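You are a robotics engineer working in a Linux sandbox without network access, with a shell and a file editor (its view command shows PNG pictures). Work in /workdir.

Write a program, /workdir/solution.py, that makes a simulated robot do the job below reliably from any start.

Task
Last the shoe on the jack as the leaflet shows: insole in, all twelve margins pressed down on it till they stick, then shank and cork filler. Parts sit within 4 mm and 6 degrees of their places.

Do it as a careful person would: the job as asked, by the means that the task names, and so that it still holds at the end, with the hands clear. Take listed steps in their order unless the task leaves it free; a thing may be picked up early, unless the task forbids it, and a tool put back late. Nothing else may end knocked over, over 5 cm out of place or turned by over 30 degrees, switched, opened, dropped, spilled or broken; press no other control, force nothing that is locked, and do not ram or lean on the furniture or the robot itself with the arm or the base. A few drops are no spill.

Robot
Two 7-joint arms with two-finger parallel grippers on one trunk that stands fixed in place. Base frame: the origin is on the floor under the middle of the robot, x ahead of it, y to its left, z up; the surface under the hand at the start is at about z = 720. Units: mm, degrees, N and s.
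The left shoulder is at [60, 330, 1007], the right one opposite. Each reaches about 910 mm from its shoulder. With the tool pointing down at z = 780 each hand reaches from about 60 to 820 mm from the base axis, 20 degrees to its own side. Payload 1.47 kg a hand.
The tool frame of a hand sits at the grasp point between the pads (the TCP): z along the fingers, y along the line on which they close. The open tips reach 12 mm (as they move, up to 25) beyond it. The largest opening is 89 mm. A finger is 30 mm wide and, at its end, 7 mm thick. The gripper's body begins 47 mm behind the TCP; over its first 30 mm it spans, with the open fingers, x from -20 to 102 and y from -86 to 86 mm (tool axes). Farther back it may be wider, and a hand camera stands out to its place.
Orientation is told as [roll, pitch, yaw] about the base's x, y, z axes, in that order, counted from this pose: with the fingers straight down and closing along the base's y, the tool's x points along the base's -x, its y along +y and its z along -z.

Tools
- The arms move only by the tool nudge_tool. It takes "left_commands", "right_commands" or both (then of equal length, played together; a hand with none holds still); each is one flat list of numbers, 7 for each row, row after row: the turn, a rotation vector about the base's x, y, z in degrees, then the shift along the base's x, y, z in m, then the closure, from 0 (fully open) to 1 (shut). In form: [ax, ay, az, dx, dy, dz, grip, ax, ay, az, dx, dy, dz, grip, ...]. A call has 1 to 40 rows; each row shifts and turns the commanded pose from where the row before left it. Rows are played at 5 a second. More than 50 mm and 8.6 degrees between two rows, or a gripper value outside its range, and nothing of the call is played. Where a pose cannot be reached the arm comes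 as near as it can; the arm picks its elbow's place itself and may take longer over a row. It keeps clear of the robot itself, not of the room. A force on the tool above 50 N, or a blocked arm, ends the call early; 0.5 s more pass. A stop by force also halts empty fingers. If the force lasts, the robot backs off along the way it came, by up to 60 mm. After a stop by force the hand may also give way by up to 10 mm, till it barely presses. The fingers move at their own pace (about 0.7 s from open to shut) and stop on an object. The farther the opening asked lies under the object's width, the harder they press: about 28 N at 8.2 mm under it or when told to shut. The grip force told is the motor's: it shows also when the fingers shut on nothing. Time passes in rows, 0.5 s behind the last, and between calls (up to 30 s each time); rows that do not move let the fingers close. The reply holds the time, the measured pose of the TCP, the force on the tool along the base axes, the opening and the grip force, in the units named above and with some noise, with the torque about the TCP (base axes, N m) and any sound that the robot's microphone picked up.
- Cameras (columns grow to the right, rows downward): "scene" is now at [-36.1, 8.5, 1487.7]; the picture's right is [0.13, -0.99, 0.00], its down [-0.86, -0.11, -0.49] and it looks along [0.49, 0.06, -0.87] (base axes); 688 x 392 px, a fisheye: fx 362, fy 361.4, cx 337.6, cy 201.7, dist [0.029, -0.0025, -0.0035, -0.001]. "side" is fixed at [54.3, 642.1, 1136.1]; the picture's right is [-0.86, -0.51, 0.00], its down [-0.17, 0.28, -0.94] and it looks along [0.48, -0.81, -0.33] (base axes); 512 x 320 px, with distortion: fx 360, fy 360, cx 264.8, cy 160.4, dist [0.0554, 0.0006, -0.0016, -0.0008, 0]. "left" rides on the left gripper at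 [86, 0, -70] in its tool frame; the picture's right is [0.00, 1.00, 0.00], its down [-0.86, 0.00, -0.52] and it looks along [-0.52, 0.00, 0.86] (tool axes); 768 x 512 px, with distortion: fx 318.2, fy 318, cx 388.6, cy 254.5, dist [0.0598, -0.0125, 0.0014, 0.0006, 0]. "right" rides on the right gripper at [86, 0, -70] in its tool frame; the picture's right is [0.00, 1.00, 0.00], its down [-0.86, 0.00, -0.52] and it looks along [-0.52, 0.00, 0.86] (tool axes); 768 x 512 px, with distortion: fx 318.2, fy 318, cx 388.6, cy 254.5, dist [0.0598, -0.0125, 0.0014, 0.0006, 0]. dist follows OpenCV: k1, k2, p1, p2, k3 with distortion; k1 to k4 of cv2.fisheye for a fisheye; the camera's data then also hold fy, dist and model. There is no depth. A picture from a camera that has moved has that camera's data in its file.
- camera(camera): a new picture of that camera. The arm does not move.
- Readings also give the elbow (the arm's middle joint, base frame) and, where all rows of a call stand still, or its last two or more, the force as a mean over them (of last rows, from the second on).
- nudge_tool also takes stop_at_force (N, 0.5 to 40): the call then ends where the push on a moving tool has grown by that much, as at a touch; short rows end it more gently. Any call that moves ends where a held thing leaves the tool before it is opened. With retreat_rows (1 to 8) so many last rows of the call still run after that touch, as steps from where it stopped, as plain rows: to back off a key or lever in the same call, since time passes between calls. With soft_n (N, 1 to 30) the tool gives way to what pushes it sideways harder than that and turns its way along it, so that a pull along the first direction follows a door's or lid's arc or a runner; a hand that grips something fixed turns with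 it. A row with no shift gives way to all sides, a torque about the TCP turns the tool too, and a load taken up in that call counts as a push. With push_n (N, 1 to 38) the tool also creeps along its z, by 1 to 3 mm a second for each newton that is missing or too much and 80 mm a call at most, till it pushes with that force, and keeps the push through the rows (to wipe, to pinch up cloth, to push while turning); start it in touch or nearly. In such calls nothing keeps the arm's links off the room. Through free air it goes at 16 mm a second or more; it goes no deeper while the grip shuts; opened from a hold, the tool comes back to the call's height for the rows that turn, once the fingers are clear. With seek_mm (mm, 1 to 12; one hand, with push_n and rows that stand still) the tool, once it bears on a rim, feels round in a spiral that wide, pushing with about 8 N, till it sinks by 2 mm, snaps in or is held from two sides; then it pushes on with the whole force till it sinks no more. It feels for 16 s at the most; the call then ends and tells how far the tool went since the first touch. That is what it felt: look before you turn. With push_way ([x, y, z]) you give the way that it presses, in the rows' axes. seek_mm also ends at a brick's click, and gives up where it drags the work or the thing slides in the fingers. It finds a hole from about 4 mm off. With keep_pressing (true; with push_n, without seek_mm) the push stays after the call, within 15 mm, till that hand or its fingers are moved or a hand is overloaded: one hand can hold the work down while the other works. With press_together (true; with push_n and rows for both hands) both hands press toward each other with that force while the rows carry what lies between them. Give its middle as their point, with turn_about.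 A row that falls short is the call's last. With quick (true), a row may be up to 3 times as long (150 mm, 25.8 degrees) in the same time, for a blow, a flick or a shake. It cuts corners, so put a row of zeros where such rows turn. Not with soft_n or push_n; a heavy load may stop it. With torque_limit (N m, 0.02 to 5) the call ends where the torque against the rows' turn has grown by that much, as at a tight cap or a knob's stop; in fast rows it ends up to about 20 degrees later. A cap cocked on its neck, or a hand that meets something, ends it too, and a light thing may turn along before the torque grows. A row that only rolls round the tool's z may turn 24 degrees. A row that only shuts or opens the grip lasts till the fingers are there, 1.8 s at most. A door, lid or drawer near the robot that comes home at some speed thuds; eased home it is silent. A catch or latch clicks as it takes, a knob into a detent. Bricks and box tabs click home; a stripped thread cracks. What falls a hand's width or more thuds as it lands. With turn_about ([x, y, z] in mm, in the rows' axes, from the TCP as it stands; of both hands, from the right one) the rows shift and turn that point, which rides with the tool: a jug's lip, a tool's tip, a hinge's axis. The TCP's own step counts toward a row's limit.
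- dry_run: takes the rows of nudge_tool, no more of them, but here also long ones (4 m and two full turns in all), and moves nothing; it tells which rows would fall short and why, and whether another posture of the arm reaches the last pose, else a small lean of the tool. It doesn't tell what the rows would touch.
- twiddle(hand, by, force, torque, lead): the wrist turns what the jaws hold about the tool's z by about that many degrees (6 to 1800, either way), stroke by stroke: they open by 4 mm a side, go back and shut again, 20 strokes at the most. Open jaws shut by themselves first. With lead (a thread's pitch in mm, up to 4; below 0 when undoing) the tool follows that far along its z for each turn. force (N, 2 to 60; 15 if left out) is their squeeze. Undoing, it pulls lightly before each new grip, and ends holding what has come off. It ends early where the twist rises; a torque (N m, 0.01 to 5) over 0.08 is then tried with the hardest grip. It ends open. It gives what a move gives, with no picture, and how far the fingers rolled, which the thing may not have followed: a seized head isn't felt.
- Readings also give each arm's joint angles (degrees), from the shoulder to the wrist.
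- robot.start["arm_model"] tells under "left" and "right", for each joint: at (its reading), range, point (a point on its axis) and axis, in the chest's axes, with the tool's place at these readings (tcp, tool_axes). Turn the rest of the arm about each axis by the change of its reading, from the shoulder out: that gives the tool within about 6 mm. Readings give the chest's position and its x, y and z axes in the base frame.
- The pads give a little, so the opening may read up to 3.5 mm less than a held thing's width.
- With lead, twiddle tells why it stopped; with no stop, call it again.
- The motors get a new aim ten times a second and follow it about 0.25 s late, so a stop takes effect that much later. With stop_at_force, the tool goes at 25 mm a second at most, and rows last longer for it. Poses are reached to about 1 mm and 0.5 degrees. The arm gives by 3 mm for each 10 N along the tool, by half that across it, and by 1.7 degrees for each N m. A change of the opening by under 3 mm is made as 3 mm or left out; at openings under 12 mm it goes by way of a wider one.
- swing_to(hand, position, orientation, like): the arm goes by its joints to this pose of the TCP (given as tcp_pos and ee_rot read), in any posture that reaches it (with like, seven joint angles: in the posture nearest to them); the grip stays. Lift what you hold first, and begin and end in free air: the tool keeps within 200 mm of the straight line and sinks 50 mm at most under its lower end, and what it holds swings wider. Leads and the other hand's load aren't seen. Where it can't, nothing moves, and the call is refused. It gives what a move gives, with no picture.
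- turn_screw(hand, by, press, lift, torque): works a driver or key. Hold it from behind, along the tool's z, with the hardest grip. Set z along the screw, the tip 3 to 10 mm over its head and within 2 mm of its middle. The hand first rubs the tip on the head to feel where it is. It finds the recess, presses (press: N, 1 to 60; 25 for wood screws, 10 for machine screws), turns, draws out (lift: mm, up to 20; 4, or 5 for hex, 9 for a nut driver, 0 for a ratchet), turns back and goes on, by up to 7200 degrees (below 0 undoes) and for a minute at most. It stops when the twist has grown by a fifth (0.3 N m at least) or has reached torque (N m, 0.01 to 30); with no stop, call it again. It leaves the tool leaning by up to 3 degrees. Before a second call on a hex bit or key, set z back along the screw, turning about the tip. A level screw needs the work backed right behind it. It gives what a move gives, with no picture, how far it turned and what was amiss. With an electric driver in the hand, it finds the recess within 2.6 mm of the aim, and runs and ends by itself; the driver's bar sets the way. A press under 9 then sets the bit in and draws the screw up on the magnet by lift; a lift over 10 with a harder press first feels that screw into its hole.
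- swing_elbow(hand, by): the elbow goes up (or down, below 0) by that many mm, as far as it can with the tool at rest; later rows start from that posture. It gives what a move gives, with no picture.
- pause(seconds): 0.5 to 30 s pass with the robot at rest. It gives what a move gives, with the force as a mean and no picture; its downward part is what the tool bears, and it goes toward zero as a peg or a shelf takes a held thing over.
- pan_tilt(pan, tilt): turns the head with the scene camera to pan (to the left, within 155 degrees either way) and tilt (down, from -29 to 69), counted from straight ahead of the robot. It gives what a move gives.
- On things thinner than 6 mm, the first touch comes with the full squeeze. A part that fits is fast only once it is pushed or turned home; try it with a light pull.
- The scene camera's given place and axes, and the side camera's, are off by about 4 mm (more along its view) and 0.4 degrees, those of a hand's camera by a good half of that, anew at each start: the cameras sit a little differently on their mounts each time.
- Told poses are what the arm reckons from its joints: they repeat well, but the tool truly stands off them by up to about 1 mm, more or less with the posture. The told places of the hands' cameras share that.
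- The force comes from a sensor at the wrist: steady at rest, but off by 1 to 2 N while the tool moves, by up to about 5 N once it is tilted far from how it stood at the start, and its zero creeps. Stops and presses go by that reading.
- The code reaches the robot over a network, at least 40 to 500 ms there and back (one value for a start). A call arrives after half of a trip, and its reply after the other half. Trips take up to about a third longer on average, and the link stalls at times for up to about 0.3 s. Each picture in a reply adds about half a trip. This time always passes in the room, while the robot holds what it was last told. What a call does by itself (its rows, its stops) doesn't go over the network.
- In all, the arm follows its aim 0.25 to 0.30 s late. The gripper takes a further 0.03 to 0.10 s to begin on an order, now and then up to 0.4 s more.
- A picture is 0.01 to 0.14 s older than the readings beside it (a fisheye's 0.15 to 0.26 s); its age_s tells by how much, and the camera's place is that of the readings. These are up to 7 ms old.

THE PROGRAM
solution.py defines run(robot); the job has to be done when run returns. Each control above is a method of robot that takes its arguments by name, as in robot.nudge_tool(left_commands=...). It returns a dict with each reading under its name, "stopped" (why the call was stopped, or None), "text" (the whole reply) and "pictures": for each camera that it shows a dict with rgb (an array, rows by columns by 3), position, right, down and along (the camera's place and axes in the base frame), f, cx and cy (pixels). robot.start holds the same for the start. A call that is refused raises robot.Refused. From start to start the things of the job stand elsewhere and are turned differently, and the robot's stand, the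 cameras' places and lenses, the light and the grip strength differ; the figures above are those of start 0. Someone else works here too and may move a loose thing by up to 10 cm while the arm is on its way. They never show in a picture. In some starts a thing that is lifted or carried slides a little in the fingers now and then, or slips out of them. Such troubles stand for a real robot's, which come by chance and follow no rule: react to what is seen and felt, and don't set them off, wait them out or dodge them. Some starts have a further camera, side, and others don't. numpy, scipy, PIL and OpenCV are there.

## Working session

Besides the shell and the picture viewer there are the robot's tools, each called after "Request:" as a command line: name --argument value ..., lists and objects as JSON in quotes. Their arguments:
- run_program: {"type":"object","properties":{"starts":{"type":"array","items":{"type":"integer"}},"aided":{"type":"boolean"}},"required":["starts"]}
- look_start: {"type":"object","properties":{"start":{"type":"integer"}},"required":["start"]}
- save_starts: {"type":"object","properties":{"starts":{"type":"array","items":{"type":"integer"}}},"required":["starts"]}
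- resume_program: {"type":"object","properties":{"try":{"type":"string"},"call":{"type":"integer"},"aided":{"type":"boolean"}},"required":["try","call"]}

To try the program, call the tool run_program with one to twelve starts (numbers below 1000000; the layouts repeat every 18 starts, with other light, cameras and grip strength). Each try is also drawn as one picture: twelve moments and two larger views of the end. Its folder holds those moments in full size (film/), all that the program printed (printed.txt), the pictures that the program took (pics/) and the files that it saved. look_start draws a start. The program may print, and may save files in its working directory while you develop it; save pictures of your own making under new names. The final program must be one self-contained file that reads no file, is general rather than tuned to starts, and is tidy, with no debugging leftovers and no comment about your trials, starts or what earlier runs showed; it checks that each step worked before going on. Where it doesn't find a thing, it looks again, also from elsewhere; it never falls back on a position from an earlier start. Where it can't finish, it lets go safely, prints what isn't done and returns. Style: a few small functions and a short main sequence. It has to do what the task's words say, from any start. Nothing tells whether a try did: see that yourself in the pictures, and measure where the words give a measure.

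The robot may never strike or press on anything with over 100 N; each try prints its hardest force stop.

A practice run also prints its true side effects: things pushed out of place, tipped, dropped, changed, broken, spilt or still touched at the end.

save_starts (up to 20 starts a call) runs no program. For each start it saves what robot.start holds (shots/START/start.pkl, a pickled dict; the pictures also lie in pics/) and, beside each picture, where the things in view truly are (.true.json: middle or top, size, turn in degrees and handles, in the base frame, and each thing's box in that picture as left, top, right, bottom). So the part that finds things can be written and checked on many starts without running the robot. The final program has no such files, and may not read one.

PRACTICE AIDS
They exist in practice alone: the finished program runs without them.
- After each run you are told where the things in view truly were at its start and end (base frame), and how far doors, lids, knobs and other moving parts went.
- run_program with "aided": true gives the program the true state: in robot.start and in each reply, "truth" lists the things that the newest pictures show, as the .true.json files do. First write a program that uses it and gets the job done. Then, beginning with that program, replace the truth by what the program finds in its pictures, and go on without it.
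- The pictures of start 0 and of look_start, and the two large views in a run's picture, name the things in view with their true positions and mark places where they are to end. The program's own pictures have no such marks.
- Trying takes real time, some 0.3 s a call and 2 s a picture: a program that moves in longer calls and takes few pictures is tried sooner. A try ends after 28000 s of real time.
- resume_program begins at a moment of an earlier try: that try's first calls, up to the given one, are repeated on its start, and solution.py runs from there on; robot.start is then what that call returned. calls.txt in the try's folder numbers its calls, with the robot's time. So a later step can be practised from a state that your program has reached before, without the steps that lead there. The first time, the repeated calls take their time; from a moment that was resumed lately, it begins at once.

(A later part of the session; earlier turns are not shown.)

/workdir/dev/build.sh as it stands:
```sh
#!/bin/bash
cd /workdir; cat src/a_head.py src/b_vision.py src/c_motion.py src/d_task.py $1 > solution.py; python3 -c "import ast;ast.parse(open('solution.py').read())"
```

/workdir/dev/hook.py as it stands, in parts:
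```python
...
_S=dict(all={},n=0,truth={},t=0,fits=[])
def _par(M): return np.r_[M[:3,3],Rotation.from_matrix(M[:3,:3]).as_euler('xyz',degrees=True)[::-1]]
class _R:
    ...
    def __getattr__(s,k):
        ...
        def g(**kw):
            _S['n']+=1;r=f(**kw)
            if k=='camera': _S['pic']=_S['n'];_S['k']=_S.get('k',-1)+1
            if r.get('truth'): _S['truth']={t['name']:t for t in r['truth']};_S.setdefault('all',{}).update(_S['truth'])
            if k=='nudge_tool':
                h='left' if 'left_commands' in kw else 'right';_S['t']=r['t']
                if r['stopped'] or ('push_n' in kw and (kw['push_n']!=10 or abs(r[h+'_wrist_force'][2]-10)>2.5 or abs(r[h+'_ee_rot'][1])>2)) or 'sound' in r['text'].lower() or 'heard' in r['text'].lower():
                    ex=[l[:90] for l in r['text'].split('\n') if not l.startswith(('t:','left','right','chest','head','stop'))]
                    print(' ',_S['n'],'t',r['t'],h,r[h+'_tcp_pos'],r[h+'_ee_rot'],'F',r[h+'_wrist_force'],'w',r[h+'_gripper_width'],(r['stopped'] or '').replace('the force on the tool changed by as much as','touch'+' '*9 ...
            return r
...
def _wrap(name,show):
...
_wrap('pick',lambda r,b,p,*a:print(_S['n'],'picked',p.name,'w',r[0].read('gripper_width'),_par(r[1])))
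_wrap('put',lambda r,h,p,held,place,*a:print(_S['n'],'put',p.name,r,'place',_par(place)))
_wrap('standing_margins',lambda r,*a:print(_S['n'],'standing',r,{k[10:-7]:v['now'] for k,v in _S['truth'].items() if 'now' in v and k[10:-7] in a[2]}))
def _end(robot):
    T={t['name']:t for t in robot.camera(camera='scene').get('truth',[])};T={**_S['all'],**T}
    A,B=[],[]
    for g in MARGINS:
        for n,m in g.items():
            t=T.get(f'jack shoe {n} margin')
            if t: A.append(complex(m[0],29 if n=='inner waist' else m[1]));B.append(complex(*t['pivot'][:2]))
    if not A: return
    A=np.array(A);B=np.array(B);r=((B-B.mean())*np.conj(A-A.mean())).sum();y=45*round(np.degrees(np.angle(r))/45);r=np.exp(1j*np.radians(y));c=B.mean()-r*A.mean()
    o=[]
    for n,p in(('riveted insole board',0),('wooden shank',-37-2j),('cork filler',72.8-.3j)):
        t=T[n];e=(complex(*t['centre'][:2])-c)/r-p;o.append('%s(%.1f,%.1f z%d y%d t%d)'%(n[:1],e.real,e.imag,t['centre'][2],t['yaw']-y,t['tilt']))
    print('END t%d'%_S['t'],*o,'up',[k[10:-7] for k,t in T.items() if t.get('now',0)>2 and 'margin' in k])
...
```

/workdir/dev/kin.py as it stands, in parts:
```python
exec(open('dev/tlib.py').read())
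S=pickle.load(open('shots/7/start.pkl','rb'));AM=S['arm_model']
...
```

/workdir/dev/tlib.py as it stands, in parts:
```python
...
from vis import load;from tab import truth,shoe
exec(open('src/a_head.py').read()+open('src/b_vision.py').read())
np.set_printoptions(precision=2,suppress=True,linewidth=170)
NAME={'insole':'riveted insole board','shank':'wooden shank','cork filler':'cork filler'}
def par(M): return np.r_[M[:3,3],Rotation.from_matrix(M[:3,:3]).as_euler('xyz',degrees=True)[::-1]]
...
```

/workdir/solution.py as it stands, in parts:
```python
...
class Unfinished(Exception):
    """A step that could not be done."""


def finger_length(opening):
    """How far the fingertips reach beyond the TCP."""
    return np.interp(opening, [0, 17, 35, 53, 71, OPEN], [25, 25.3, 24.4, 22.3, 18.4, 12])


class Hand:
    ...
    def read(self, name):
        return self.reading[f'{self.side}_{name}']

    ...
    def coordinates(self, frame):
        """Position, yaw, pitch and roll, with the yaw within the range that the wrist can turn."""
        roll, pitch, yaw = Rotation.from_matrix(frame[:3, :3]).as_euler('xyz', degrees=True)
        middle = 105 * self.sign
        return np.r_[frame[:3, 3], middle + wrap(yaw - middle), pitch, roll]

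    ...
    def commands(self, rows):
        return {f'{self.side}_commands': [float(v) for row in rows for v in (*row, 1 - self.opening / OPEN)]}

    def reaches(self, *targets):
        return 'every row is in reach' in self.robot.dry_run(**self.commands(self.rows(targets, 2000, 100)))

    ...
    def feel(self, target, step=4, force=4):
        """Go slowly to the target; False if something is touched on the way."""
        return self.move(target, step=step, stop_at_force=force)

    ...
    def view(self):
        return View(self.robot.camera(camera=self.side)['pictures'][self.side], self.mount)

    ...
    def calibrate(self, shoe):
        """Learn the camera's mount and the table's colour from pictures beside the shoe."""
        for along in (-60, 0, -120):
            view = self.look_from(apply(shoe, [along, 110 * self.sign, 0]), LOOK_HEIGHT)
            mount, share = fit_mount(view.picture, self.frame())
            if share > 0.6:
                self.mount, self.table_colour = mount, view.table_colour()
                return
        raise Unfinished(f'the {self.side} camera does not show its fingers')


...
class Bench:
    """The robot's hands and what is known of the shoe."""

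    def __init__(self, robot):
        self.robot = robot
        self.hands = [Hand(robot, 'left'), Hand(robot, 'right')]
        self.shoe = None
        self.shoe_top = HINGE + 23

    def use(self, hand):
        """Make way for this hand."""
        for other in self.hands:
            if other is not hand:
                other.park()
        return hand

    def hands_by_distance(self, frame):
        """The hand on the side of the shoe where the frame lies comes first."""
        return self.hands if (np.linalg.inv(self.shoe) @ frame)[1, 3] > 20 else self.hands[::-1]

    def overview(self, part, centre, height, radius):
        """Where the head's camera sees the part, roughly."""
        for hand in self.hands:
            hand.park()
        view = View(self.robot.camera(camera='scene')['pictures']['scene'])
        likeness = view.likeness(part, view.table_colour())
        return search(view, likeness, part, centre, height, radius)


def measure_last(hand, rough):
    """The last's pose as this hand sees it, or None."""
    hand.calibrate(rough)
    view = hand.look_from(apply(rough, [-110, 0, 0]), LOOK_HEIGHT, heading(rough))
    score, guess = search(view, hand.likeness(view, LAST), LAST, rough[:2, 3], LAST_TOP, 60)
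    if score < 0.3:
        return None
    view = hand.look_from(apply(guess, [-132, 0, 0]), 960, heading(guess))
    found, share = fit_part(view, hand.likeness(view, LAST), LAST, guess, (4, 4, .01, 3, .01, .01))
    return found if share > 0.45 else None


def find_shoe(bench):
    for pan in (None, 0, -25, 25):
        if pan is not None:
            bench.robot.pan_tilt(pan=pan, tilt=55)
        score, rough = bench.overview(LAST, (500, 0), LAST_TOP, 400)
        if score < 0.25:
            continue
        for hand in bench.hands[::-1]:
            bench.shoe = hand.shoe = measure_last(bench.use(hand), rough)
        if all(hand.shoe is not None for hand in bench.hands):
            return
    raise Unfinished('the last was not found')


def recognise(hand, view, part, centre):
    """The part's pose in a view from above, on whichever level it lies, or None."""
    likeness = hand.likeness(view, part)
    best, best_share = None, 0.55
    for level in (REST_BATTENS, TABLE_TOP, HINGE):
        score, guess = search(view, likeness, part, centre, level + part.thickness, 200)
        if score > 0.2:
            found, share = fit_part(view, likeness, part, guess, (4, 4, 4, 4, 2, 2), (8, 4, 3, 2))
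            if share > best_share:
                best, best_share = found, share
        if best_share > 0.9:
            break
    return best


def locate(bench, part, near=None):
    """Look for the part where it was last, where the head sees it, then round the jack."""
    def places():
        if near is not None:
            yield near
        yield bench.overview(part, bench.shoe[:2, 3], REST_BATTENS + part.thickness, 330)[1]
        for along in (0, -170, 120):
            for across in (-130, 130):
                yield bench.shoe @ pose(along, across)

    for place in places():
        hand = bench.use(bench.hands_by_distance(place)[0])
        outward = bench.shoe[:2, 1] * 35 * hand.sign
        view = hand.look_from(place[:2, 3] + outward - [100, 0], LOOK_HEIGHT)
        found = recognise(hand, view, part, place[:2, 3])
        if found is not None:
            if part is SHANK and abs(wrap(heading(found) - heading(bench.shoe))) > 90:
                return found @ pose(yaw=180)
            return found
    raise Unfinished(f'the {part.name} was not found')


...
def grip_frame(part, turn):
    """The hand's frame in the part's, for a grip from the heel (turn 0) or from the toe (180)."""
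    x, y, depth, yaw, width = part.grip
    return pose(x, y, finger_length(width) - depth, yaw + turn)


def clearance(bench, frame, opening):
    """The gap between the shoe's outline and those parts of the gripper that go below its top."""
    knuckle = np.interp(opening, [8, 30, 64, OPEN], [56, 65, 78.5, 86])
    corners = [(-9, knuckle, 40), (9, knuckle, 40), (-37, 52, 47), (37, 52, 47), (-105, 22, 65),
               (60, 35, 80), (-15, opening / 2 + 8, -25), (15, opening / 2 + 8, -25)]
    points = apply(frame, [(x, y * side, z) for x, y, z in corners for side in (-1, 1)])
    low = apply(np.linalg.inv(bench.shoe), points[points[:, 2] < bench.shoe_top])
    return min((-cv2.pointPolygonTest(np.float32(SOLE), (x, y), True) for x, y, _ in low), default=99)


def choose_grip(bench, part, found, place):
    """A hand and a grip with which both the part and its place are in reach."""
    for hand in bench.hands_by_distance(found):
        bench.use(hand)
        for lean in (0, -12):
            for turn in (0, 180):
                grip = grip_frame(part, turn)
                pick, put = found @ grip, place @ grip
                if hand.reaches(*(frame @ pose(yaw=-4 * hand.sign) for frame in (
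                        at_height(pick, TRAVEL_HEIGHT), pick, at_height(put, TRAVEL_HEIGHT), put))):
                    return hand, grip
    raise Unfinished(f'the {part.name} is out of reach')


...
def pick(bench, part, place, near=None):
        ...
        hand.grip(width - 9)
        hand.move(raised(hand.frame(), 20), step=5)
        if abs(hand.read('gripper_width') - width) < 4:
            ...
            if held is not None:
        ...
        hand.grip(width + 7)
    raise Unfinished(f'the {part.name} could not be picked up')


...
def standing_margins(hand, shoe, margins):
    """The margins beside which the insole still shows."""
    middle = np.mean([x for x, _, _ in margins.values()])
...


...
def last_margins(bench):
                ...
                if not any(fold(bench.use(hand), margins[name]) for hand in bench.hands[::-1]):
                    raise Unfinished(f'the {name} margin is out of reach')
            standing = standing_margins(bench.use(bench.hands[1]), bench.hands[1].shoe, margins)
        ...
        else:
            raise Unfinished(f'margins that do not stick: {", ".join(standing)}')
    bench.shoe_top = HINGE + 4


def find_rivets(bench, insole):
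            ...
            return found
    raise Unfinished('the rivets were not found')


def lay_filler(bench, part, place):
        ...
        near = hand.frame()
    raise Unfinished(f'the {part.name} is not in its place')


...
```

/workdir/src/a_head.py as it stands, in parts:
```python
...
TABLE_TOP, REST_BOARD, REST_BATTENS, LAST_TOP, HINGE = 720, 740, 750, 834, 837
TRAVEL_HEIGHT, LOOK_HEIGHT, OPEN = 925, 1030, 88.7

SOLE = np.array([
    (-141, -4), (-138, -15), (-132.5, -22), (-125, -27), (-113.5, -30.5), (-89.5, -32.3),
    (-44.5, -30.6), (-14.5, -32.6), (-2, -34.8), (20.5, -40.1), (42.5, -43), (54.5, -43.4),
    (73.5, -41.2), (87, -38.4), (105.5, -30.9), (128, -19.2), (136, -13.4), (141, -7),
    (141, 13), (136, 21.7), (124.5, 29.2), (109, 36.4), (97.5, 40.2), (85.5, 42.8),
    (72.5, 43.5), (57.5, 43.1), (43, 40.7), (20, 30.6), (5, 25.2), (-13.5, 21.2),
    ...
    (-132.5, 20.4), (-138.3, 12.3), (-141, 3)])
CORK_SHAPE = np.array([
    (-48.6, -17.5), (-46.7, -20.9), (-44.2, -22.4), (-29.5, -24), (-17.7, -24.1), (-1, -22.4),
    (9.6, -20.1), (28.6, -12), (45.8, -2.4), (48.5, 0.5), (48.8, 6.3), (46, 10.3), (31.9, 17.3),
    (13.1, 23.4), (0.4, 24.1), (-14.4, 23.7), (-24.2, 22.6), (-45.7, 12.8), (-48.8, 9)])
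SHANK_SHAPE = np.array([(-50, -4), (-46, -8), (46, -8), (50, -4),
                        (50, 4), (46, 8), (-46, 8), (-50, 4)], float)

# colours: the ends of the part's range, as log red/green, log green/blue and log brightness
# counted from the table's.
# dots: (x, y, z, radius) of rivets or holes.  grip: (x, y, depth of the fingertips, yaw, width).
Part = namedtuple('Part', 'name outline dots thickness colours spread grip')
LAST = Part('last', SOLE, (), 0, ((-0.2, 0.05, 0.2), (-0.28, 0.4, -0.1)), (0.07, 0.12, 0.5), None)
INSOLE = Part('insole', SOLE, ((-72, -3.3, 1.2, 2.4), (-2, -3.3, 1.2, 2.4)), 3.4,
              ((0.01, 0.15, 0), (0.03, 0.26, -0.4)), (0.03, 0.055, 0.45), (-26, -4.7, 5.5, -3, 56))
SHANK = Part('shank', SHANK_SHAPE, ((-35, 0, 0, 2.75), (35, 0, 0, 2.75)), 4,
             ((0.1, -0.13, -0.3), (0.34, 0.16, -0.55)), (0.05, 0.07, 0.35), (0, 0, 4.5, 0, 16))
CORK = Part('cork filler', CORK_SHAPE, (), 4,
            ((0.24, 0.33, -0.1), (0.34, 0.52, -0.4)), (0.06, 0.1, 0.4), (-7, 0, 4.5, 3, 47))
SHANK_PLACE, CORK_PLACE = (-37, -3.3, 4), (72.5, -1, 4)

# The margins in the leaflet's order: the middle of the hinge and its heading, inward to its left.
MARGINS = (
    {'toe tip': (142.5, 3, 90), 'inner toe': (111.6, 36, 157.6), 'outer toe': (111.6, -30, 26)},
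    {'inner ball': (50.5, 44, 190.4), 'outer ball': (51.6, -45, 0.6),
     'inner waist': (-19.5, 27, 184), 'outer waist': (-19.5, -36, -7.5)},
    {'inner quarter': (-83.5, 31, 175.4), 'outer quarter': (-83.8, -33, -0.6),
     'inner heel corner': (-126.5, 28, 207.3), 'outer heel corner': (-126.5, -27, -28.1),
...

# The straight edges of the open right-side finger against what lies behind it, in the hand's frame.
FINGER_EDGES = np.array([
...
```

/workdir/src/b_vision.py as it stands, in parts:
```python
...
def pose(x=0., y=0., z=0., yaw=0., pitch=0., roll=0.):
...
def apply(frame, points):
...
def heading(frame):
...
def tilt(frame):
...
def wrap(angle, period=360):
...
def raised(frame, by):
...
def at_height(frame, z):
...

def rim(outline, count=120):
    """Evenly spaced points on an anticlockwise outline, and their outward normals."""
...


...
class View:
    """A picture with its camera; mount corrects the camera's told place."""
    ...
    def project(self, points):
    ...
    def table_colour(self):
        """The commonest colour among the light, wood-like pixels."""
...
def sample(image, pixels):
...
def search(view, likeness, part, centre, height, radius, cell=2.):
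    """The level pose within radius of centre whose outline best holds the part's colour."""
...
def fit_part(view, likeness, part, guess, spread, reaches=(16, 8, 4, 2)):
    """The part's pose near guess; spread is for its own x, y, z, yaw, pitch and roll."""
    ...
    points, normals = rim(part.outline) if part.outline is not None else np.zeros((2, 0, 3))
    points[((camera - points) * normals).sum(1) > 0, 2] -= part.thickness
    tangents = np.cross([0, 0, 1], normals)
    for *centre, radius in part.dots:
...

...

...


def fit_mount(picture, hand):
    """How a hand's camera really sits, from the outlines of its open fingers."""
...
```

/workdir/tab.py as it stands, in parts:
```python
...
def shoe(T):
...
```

```bash
cd /workdir; cp -r src src_v1; python3 - <<'E'
import re,numpy as np,textwrap
exec(open('dev/tlib.py').read())
def fmt(name,o):
    t=', '.join('(%g,_%g)'%(round(x*2)/2 if abs(round(x*2)/2-x)<.15 else round(x,1),round(y,1)) for x,y in o)
    return name+' = np.array([\n'+textwrap.fill(t+'])',100,initial_indent='    ',subsequent_indent='    ').replace('_',' ')+'\n'
S2=SOLE@pose(yaw=-.45)[:2,:2].T+[0,.4];C2=CORK_SHAPE@pose(yaw=-.5)[:2,:2].T
s=open('src/a_head.py').read()
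a=s.index('SOLE = ');b=s.index('SHANK_SHAPE = ')
s=s[:a]+fmt('SOLE',S2)+fmt('CORK_SHAPE',C2)+s[b:]
a=s.index('# colours: the');b=s.index('# The margins in')
s=s[:a]+'''# colours: the ends of the part's range, as log red/green, log green/blue and log brightness
#   counted from the table's; spread: how far they stray.
# dots: (x, y, z, radius) of rivets or holes.
# grip: (x, y, depth of the fingertips, yaw, width).
# play: how far it may lie beside its place before it is slid there.
Part = namedtuple('Part', 'name outline colours spread dots thickness grip play', defaults=((), 0, None, 0))
LAST = Part('last', SOLE, ((-0.2, 0.05, 0.2), (-0.28, 0.4, -0.1)), (0.07, 0.12, 0.5))
INSOLE = Part('insole', SOLE, ((0.01, 0.15, 0), (0.03, 0.26, -0.4)), (0.03, 0.055, 0.45),
              dots=((-72, -2.7, 1.2, 2.4), (-2, -2.7, 1.2, 2.4)),
              thickness=3.4, grip=(-26, -4.1, 5.5, -3.4, 56), play=2.2)
SHANK = Part('shank', SHANK_SHAPE, ((0.1, -0.13, -0.3), (0.34, 0.16, -0.55)), (0.05, 0.07, 0.35),
             dots=((-35, 0, 0, 2.75), (35, 0, 0, 2.75)),
             thickness=4, grip=(0, 0, 4.5, 0, 16), play=1.6)
CORK = Part('cork filler', CORK_SHAPE, ((0.24, 0.33, -0.1), (0.34, 0.52, -0.4)), (0.06, 0.1, 0.4),
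            thickness=4, grip=(-7, 0, 4.5, 2.6, 47), play=1.1)
SHANK_ON_INSOLE, CORK_ON_LAST = (-37, -2.7, 4), (72.8, -1, 7.4)

'''+s[b:]
s=s.replace('''# The straight edges of the open''','''# The corners of the shut fingertips, in the hand's frame.
FINGERTIPS = np.array([(x, y, -25) for x in (-15, 15) for y in (-7, 7)])

# The straight edges of the open''')
s=s.replace("TRAVEL_HEIGHT, LOOK_HEIGHT, OPEN = 925, 1030, 88.7","SAFE_HEIGHT, TRAVEL_HEIGHT, LOOK_HEIGHT, OPEN = 890, 925, 1030, 88.7")
open('src/a_head.py','w').write(s)
s=open('src/b_vision.py').read()
s=s.replace("-= part.thickness\n","-= part.thickness / 2\n")
s=s.replace('''def rim(outline''','''def levelled(frame):
    return pose(*frame[:3, 3], heading(frame))


def relative(frame, base):
    return np.linalg.inv(base) @ frame


def distance(frame, other):
    """The level distance between two frames."""
    return np.linalg.norm((frame - other)[:2, 3])


def rim(outline''')
open('src/b_vision.py','w').write(s)
E
cat > src/c_motion.py <<'E'


# ---------------------------------------------------------------- motion

class Unfinished(Exception):
    """A step that could not be done."""


def finger_length(opening):
    """How far the fingertips reach beyond the TCP."""
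    return np.interp(opening, [0, 17, 35, 53, 71, OPEN], [25, 25.3, 24.4, 22.3, 18.4, 12])


def touching(spot, yaw, side=(1, 0), lean=0):
    """The frame of a hand that leans to that side and has its shut fingertips on the spot."""
    axis = np.array([-side[1], side[0], 0]) / np.hypot(*side[:2])
    tool = pose(yaw=yaw)
    tool[:3, :3] = Rotation.from_rotvec(axis * lean, degrees=True).as_matrix() @ tool[:3, :3]
    corners = apply(tool, FINGERTIPS)
    return pose(*spot - np.average(corners, 0, np.exp(-corners[:, 2]))) @ tool


class Hand:
    """One arm with its gripper and camera, and the last's pose as this hand measures it."""

    def __init__(self, robot, side):
        self.robot, self.side, self.reading = robot, side, robot.start
        self.sign = 1 if side == 'left' else -1
        self.shoulder = np.array([60, 330 * self.sign])
        self.opening, self.taken_from = OPEN, None
        self.mount, self.table_colour, self.shoe = np.eye(4), None, None

    def read(self, name):
        return self.reading[f'{self.side}_{name}']

    def frame(self):
        return pose(*self.read('tcp_pos'), *self.read('ee_rot')[::-1])

    def easy_yaw(self, yaw):
        """The yaw, kept away from the end of the wrist's range."""
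        return self.sign * max(self.sign * wrap(yaw), -20)

    def coordinates(self, frame):
        """Position, yaw, pitch and roll, with the yaw within the range that the wrist can turn."""
        roll, pitch, yaw = Rotation.from_matrix(frame[:3, :3]).as_euler('xyz', degrees=True)
        middle = 105 * self.sign
        return np.r_[frame[:3, 3], middle + wrap(yaw - middle), pitch, roll]

    def rows(self, targets, step, turn):
        rows, here = [], self.frame()
        for target in targets:
            start, end = self.coordinates(here), self.coordinates(target)
            count = max(np.linalg.norm((end - start)[:3]) / step, abs(end - start)[3:].sum() / turn, 1)
            for point in np.linspace(start, end, int(np.ceil(count)) + 1)[1:]:
                there = pose(*point)
                rotation = Rotation.from_matrix(there[:3, :3] @ here[:3, :3].T).as_rotvec(degrees=True)
                rows.append([*rotation, *(there - here)[:3, 3] / 1000])
                here = there
        return rows

    def commands(self, rows):
        closure = 1 - self.opening / OPEN
        return {f'{self.side}_commands': [float(value) for row in rows for value in (*row, closure)]}

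    def reaches(self, *targets):
        return 'every row is in reach' in self.robot.dry_run(**self.commands(self.rows(targets, 2000, 100)))

    def move(self, *targets, step=45, rest=0, **options):
        """Go through the targets by step mm a row, then stand for rest rows; False if cut short."""
        rows = self.rows(targets, step, 8) + [[0] * 6] * rest
        for first in range(0, len(rows), 40):
            self.reading = self.robot.nudge_tool(**self.commands(rows[first:first + 40]), **options)
            if self.reading['stopped'] or any('out of reach' in key for key in self.reading):
                return False
        return True

    def travel(self, target, step=45):
        """Go up, across above the shoe, and down to the target; False if cut short."""
        up, over = (at_height(frame, max(frame[2, 3], TRAVEL_HEIGHT)) for frame in (self.frame(), target))
        if self.move(up, over, target, step=step):
            return True
        out_of_reach = not self.reading['stopped'] and self.frame()[2, 3] > SAFE_HEIGHT
        return out_of_reach and self.move(over, target, step=step)

    def rise(self, step=25):
        self.move(at_height(self.frame(), TRAVEL_HEIGHT), step=step)

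    def feel(self, target, step=4, force=4):
        """Go slowly to the target; False if something is touched on the way."""
        return self.move(target, step=step, stop_at_force=force)

    def press(self, force, *targets, step=3):
        """Press down with that force, on the spot or while going through the targets."""
        self.move(*targets, step=step, rest=2 if targets else 10, push_n=force, push_way=[0, 0, -1])

    def grip(self, opening):
        self.opening = min(max(opening, 0), OPEN)
        self.move(rest=2)

    def holds(self, part):
        return abs(self.read('gripper_width') - part.grip[4]) < 4

    def let_go(self):
        self.grip(self.opening + 15)
        self.taken_from = None
        self.rise(step=15)

    def put_back(self):
        """Set a held part down where it was taken from."""
        if self.taken_from is not None and self.travel(at_height(self.taken_from, TRAVEL_HEIGHT), 25):
            self.feel(self.taken_from, step=3, force=3)
            self.let_go()

    def park(self):
        """Go to the hand's own side of the bench; False if it does not get there."""
        home = pose(330, 350 * self.sign, 1060)
        return distance(self.frame(), home) < 10 or self.travel(home) or self.travel(home)

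    def view(self):
        return View(self.robot.camera(camera=self.side)['pictures'][self.side], self.mount)

    def look_from(self, spot, height, yaw=0):
        """A view with the TCP at that height and the camera as near above the spot as it gets."""
        wanted = pose(*spot[:2], height, self.easy_yaw(yaw)) @ pose(x=86)
        back = self.shoulder - wanted[:2, 3]
        frames = [pose(*back * by / np.linalg.norm(back)) @ wanted for by in range(0, 200, 25)]
        self.opening = OPEN
        self.travel(next(filter(self.reaches, frames), wanted))
        return self.view()

    def likeness(self, view, part):
        return view.likeness(part, self.table_colour)

    def calibrate(self, shoe):
        """Learn the camera's mount and the table's colour from a picture beside the shoe."""
        for along in (-60, 0, -120):
            view = self.look_from(apply(shoe, [along, 110 * self.sign, 0]), LOOK_HEIGHT)
            mount, share = fit_mount(view.picture, self.frame())
            if share > 0.6:
                self.mount, self.table_colour = mount, view.table_colour()
                return
        raise Unfinished(f'the {self.side} camera does not show its fingers')
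E
cat > src/d_task.py <<'E'


# ---------------------------------------------------------------- finding things

class Bench:
    """The robot's hands and what is known of the shoe."""

    def __init__(self, robot):
        self.robot = robot
        self.left, self.right = self.hands = Hand(robot, 'left'), Hand(robot, 'right')
        self.shoe = None
        self.shoe_top = HINGE + 23
        self.rest_slid = 0

    def use(self, hand):
        """Make way for this hand."""
        for other in self.hands:
            if other is not hand and not other.park():
                raise Unfinished(f'the {other.side} hand does not get out of the way')
        return hand

    def hands_for(self, frame):
        """Both hands, first the one on the side of the shoe where the frame lies."""
        return self.hands if relative(frame, self.shoe)[1, 3] > 20 else self.hands[::-1]

    def overview(self, part, centre, height, radius):
        """Where the head's camera sees the part, roughly."""
        self.use(None)
        view = View(self.robot.camera(camera='scene')['pictures']['scene'])
        return search(view, view.likeness(part, view.table_colour()), part, centre, height, radius)


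def measure_last(hand, rough):
    """The last's pose as this hand sees it, or None."""
    hand.calibrate(rough)
    view = hand.look_from(apply(rough, [-110, 0, 0]), LOOK_HEIGHT, heading(rough))
    score, guess = search(view, hand.likeness(view, LAST), LAST, rough[:2, 3], LAST_TOP, 60)
    if score < 0.3:
        return None
    view = hand.look_from(apply(guess, [-132, 0, 0]), 960, heading(guess))
    found, share = fit_part(view, hand.likeness(view, LAST), LAST, guess, (4, 4, .01, 3, .01, .01))
    return found if share > 0.45 else None


def find_shoe(bench):
    for pan in (None, 0, -25, 25):
        if pan is not None:
            bench.robot.pan_tilt(pan=pan, tilt=55)
        score, rough = bench.overview(LAST, (500, 0), LAST_TOP, 400)
        if score < 0.25:
            continue
        for hand in bench.right, bench.left:
            bench.shoe = hand.shoe = measure_last(bench.use(hand), rough)
        if all(hand.shoe is not None for hand in bench.hands):
            return
    raise Unfinished('the last was not found')


def recognise(hand, view, part, centre):
    """The part's pose in a view from above, on whichever level it lies, or None."""
    likeness = hand.likeness(view, part)
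    best, best_share = None, 0.62
    for level in (REST_BATTENS, TABLE_TOP, HINGE):
        score, guess = search(view, likeness, part, centre, level + part.thickness, 200)
        if score > 0.2:
            found, share = fit_part(view, likeness, part, guess, (4, 4, 4, 4, 2, 2), (8, 4, 3, 2))
            if share > best_share:
                best, best_share = found, share
        if best_share > 0.85:
            break
    return best


def locate(bench, part, near=None):
    """Look for the part where it was last, where the head sees it, then round the jack."""
    def places():
        if near is not None:
            yield near
        yield bench.overview(part, bench.shoe[:2, 3], REST_BATTENS + part.thickness, 330)[1]
        for along in (0, -170, 120):
            for across in (-130, 130):
                yield bench.shoe @ pose(along, across)

    for place in places():
        hand = bench.use(bench.hands_for(place)[0])
        outward = bench.shoe[:2, 1] * 35 * hand.sign
        view = hand.look_from(place[:2, 3] + outward - [100, 0], LOOK_HEIGHT)
        found = recognise(hand, view, part, place[:2, 3])
        if found is not None:
            reverse = part is SHANK and abs(heading(relative(found, bench.shoe))) > 90
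            return found @ pose(yaw=180 * reverse)
    raise Unfinished(f'the {part.name} was not found')


def refit(hand, part, guess, view=None):
    """The part's pose in a new picture if it lies about as guessed, else None."""
    view = view or hand.view()
    found, share = fit_part(view, hand.likeness(view, part), part, guess, (3, 3, 2, 3, 2, 2))
    return found if share > 0.35 else None


# ---------------------------------------------------------------- picking and placing

def grip_frame(part, turn):
    """The hand's frame in the part's, for a grip from the heel (turn 0) or from the toe (180)."""
    x, y, depth, yaw, width = part.grip
    return pose(x, y, finger_length(width) - depth, yaw + turn)


def clearance(bench, frame, opening):
    """The gap between the shoe's outline and those parts of the gripper that go below its top."""
    knuckle = np.interp(opening, [8, 30, 64, OPEN], [56, 65, 78.5, 86])
    boxes = [(-15, 15, opening / 2 + 8, -25), (-9, 9, knuckle, 40), (-37, 37, 52, 47),
             (-105, 0, 22, 65), (0, 60, 35, 80)]
    points = np.vstack([rim(np.array([(x0, -y), (x1, -y), (x1, y), (x0, y)]), 40)[0] + [0, 0, z]
                        for x0, x1, y, z in boxes])
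    low = apply(relative(frame, bench.shoe), points[apply(frame, points)[:, 2] < bench.shoe_top])
    return min((-cv2.pointPolygonTest(np.float32(SOLE), (x, y), True) for x, y, _ in low), default=99)


def choose_grip(bench, part, found, place):
    """A hand and a grip with which both the part and its place are in reach."""
    for hand in bench.hands_for(found):
        bench.use(hand)
        for turn in (0, 180):
            grip = grip_frame(part, turn)
            take, give = (frame @ grip @ pose(yaw=-4 * hand.sign) for frame in (found, hand.shoe @ place))
            if hand.reaches(at_height(take, TRAVEL_HEIGHT), take, at_height(give, TRAVEL_HEIGHT), give):
                return hand, grip
    raise Unfinished(f'the {part.name} is out of reach')


def rub(hand, touch, force, motion=None, step=3):
    """Press with the shut fingertips at the touch, and take what lies there along by the motion."""
    hand.opening = 0
    if hand.travel(at_height(touch, TRAVEL_HEIGHT)) and hand.feel(raised(touch, 8)):
        if not hand.feel(raised(touch, -5), step=1, force=1.5):
            hand.press(force)
            if motion is not None:
                hand.press(force, motion @ hand.frame(), step=step)
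    hand.rise()


def make_room(bench, hand, part, found, grip):
    """Slide the part away from the jack if the gripper would not fit; False if there is no need."""
    needed = 11 if part is INSOLE else 8
    away = bench.shoe[:3, 1] * np.sign(relative(found, bench.shoe)[1, 3])
    gaps = [clearance(bench, pose(*away * by) @ found @ grip, part.grip[4] + 7) for by in range(60)]
    if gaps[0] >= needed - 4 or found[2, 3] > LAST_TOP - 10:
        return False
    by = np.searchsorted(np.maximum.accumulate(gaps), needed + 3)
    on_rest = abs(found[2, 3] - part.thickness - REST_BATTENS) < 6
    spot, force = found[:3, 3], 3
    if on_rest and part is INSOLE:
        spot, by = apply(found, [-15, 0, 0]) - 10 * away, min(by, 30)
    elif on_rest and bench.rest_slid < 40:
        spot, force = np.r_[apply(found, [74 if part is SHANK else -74, 0, 0])[:2], REST_BOARD], 8
        by = min(by, 42 - bench.rest_slid)
        bench.rest_slid += by
    for lean in range(0, 41, 10):
        touch = touching(spot, heading(found @ grip), away, lean)
        if clearance(bench, touch, 0) >= needed and hand.reaches(at_height(touch, TRAVEL_HEIGHT), touch):
            rub(hand, touch, force, pose(*away * by))
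            return True
    raise Unfinished(f'the {part.name} lies too near the jack')


def take(hand, part, found, grip):
    """Grip the part and lift it; its pose in the hand, or None with the hand empty."""
    width = part.grip[4]
    hand.opening = width + 7
    if not (hand.travel(at_height(found @ grip, TRAVEL_HEIGHT)) and hand.feel(raised(found @ grip, 25), 5)):
        return None
    seen = refit(hand, part, found)
    if seen is None or distance(seen, found) > 6:
        return None
    target = (levelled(seen) if tilt(seen) < 5 else seen) @ grip
    hand.feel(target, step=2, force=3)
    if hand.frame()[2, 3] > target[2, 3] + 3:
        return None
    hand.grip(width - 9)
    hand.taken_from = hand.frame()
    hand.move(raised(hand.frame(), 20), step=5)
    held = refit(hand, part, hand.frame() @ np.linalg.inv(grip)) if hand.holds(part) else None
    if held is None:
        hand.feel(raised(hand.taken_from, 1), step=2)
        hand.let_go()
        return None
    return relative(held, hand.frame())


def pick(bench, part, place, near):
    """Find the part and take it; the hand, and the part's pose in that hand."""
    for _ in range(7):
        near = locate(bench, part, near)
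        found = levelled(near) if tilt(near) < 5 else near
        hand, grip = choose_grip(bench, part, found, place)
        if not make_room(bench, hand, part, found, grip):
            held = take(hand, part, found, grip)
            if held is not None:
                return hand, held
    raise Unfinished(f'the {part.name} could not be picked up')


def put(hand, part, held, place):
    """Bring the held part down over its place and let it go; False if it is lost on the way."""
    target = raised(hand.shoe @ place, 12 if part is INSOLE else 0)
    arrived = hand.travel(at_height(target @ np.linalg.inv(held), TRAVEL_HEIGHT), step=25)
    if not arrived and hand.holds(part):
        raise Unfinished(f'the way to the shoe is blocked for the {part.name}')
    for height, step in ((20, 4), (0, 1)):
        if not hand.holds(part):
            break
        seen = refit(hand, part, hand.frame() @ held)
        if seen is not None:
            held = relative(seen, hand.frame())
        if not hand.feel(raised(target @ np.linalg.inv(held), height), step, force=2):
            break
    kept = hand.holds(part)
    hand.let_go()
    return kept


def settle(hand, part, place):
    """Check the part in the shoe and slide it to its place; False if it has to be taken again."""
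    target, heel = hand.shoe @ place, part.outline[:, 0].min()
    yaw = heading(hand.frame())
    if part is not INSOLE:
        rub(hand, touching(target[:3, 3], yaw), 4)
    for last_look in (False, False, False, True):
        view = hand.look_from(apply(target, [heel, 0, 0]), 900 - 0.42 * heel, heading(target))
        seen = refit(hand, part, target, view)
        if seen is None or distance(seen, target) > 6:
            seen = recognise(hand, view, part, target[:2, 3])
        if seen is None:
            return False
        error = relative(seen, target)
        along, across, above, turned = *error[:3, 3], abs(heading(error))
        if np.hypot(along, across) > 20 or abs(above) > 7 or turned > 20 or tilt(seen) > 8:
            return False
        if above < 2 and (np.hypot(along / 1.6, across) < part.play and turned < 2.5
                          or last_look and np.hypot(along, across) < 3 and turned < 4.5):
            return True
        if not last_look:
            beyond = pose(*(target - seen)[:2, 3] * 0.7 / max(distance(seen, target), 0.7))
            rub(hand, touching(at_height(seen, target[2, 3])[:3, 3], yaw), 2.5,
                beyond @ target @ np.linalg.inv(at_height(levelled(seen), target[2, 3])), step=1)
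    return False


def lay(bench, part, place):
    """Lay the part in its place, which is told in the last's frame."""
    near = None
    for _ in range(5):
        hand, held = pick(bench, part, place, near)
        if put(hand, part, held, place) and settle(hand, part, place):
            return
        near = hand.frame()
    raise Unfinished(f'the {part.name} is not in its place')


# ---------------------------------------------------------------- the job

def hinge_frame(shoe, margin):
    return shoe @ pose(*margin[:2], HINGE - LAST_TOP, margin[2])


def fold(hand, margin):
    """Sweep a margin inward with the shut fingertips and press it down; False if out of reach."""
    hinge = hinge_frame(hand.shoe, margin)
    across = wrap(margin[2], 180)
    yaw = hand.easy_yaw(heading(hand.shoe) + (across if abs(across) < 45 else 0))
    side = hand.shoulder - hinge[:2, 3]
    for lean in (0, 8, 14, 20, 26):
        tool = touching(np.zeros(3), yaw, side, lean)
        front = (apply(tool, FINGERTIPS) @ hinge[:3, 1]).max()
        path = [pose(*apply(hinge, [0, inward, up])) @ tool
                for inward, up in ((-17 - front, 35), (-17 - front, 12), (-front, 12), (9, 6), (9, 35))]
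        if hand.reaches(pose(*-12 * side / np.linalg.norm(side)) @ path[0], *path):
            break
    else:
        return False
    hand.opening = 0
    if hand.move(at_height(hand.frame(), max(path[0][2, 3], hand.frame()[2, 3])), path[0]):
        if hand.move(*path[1:4], step=5, stop_at_force=8):
            hand.press(10)
        hand.move(at_height(hand.frame(), path[4][2, 3]), step=15)
    return True


def standing_margins(hand, margins):
    """The margins beside which the insole still shows."""
    middle = np.mean([x for x, _, _ in margins.values()])
    view = hand.look_from(apply(hand.shoe, [max(middle - 70, -132), 0, 0]), 930, heading(hand.shoe))
    likeness = hand.likeness(view, INSOLE)
    patch = np.array([[(along, inward, 3) for along in range(-6, 7, 2)] for inward in range(8, 13)])
    return [name for name, margin in margins.items()
            if sample(likeness, view.project(apply(hinge_frame(hand.shoe, margin), patch))).mean() > 0.15]


def last_margins(bench):
    for margins in MARGINS:
        standing = list(margins)
        for _ in range(3):
            for name in standing:
                if not any(fold(bench.use(hand), margins[name]) for hand in (bench.right, bench.left)):
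                    raise Unfinished(f'the {name} margin is out of reach')
            standing = standing_margins(bench.use(bench.right), margins)
            if not standing:
                break
        else:
            raise Unfinished(f'margins that do not stick: {", ".join(standing)}')
    bench.shoe_top = HINGE + 4


def find_rivets(hand):
    """The seated insole's pose in the last's frame, measured by its rivets."""
    insole = hand.shoe @ pose(z=INSOLE.thickness)
    for along in (-90, -110, -75):
        view = hand.look_from(apply(insole, [along, 0, 0]), 890, heading(insole))
        found, share = fit_part(view, hand.likeness(view, INSOLE), INSOLE._replace(outline=None),
                                insole, (2, 2, .01, .7, .01, .01), (12, 6, 3, 2))
        if share > 0.5:
            return relative(found, hand.shoe)
    raise Unfinished('the rivets were not found')


def lay_insole(bench):
    lay(bench, INSOLE, pose(z=INSOLE.thickness))


def lay_shank(bench):
    lay(bench, SHANK, find_rivets(bench.use(bench.right)) @ pose(*SHANK_ON_INSOLE))


def lay_cork(bench):
    lay(bench, CORK, pose(*CORK_ON_LAST))


def run(robot):
    bench = Bench(robot)
    steps = {'insole': lay_insole, 'margins': last_margins, 'shank': lay_shank, 'cork filler': lay_cork}
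    try:
        find_shoe(bench)
        for name, step in list(steps.items()):
            step(bench)
            del steps[name]
    except (Unfinished, robot.Refused) as reason:
        print(f'Not done: {", ".join(steps)} ({reason})')
    for hand in bench.hands:
        hand.put_back()
        hand.park()
E
python3 - <<'E'
s=open('/workdir/dev/hook.py').read()
s=s.replace("if r['stopped'] or (","short=[str(v)[:70] for q,v in r.items() if 'out of reach' in q]\n                if short: print(' ',_S['n'],'SHORT',short)\n                if r['stopped'] or short or (")
s=s.replace("""_wrap('put',lambda r,h,p,held,place,*a:print(_S['n'],'put',p.name,r,'place',_par(place)))""","""_wrap('put',lambda r,h,p,held,place,*a:print(_S['n'],'put',p.name,r,'place',_par(h.shoe@place)))
_wrap('settle',lambda r,h,p,*a:print(_S['n'],'settle',p.name,r))
_wrap('rub',lambda r,h,t,f,m=None,**k:print(_S['n'],'rub',_par(t),f,None if m is None else _par(m@t)-_par(t)))
_wrap('find_rivets',lambda r,h:print(_S['n'],'rivets',_par(r)))
def _keep(r,b):
    _S.setdefault('states',{})[_S['n']]=dict(shoe=b.shoe,shoe_top=b.shoe_top,rest_slid=b.rest_slid,hands=[{k:getattr(h,k) for k in('opening','mount','table_colour','shoe')} for h in b.hands]);print(_S['n'],'STATE')
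    _pk.dump(_S['states'],open('states.pkl','wb'))
for _n in('find_shoe','lay_insole','last_margins','lay_shank'): _wrap(_n,_keep)""")
s=s.replace("in a[2]}","in a[1]}")
s=s.replace("('wooden shank',-37-2j)","('wooden shank',-37-2.4j)")
open('/workdir/dev/hook.py','w').write(s)
E
cat > dev/sum.sh <<'E'
#!/bin/bash
# summary of the last run_program call (or run prefix $1)
cd /workdir; p=${1:-$(ls runs | tail -1 | cut -c1-3)}
for d in $(ls -d runs/${p}_* | sort -t't' -k3 -n); do echo "$(basename $d) picks $(grep -c ' picked ' $d/log.txt) grips $(grep -c ' grip ' $d/log.txt) room $(grep -h ' room ' $d/log.txt | awk '$NF=="True"{printf "%s ",$3}') fix $(grep -c ' rub .* 2.5 ' $d/log.txt) short $(grep -c SHORT $d/log.txt) lost $(grep -c 'left the tool' $d/log.txt) $(grep -h 'END\|Not done' $d/log.txt | tr '\n' ' ') $(grep -h Error $d/printed.txt)"; done
E
bash dev/build.sh dev/hook.py; python3 -c "import solution"; python3 -m pyflakes solution.py 2>/dev/null | head
```

```text
(no output)
```

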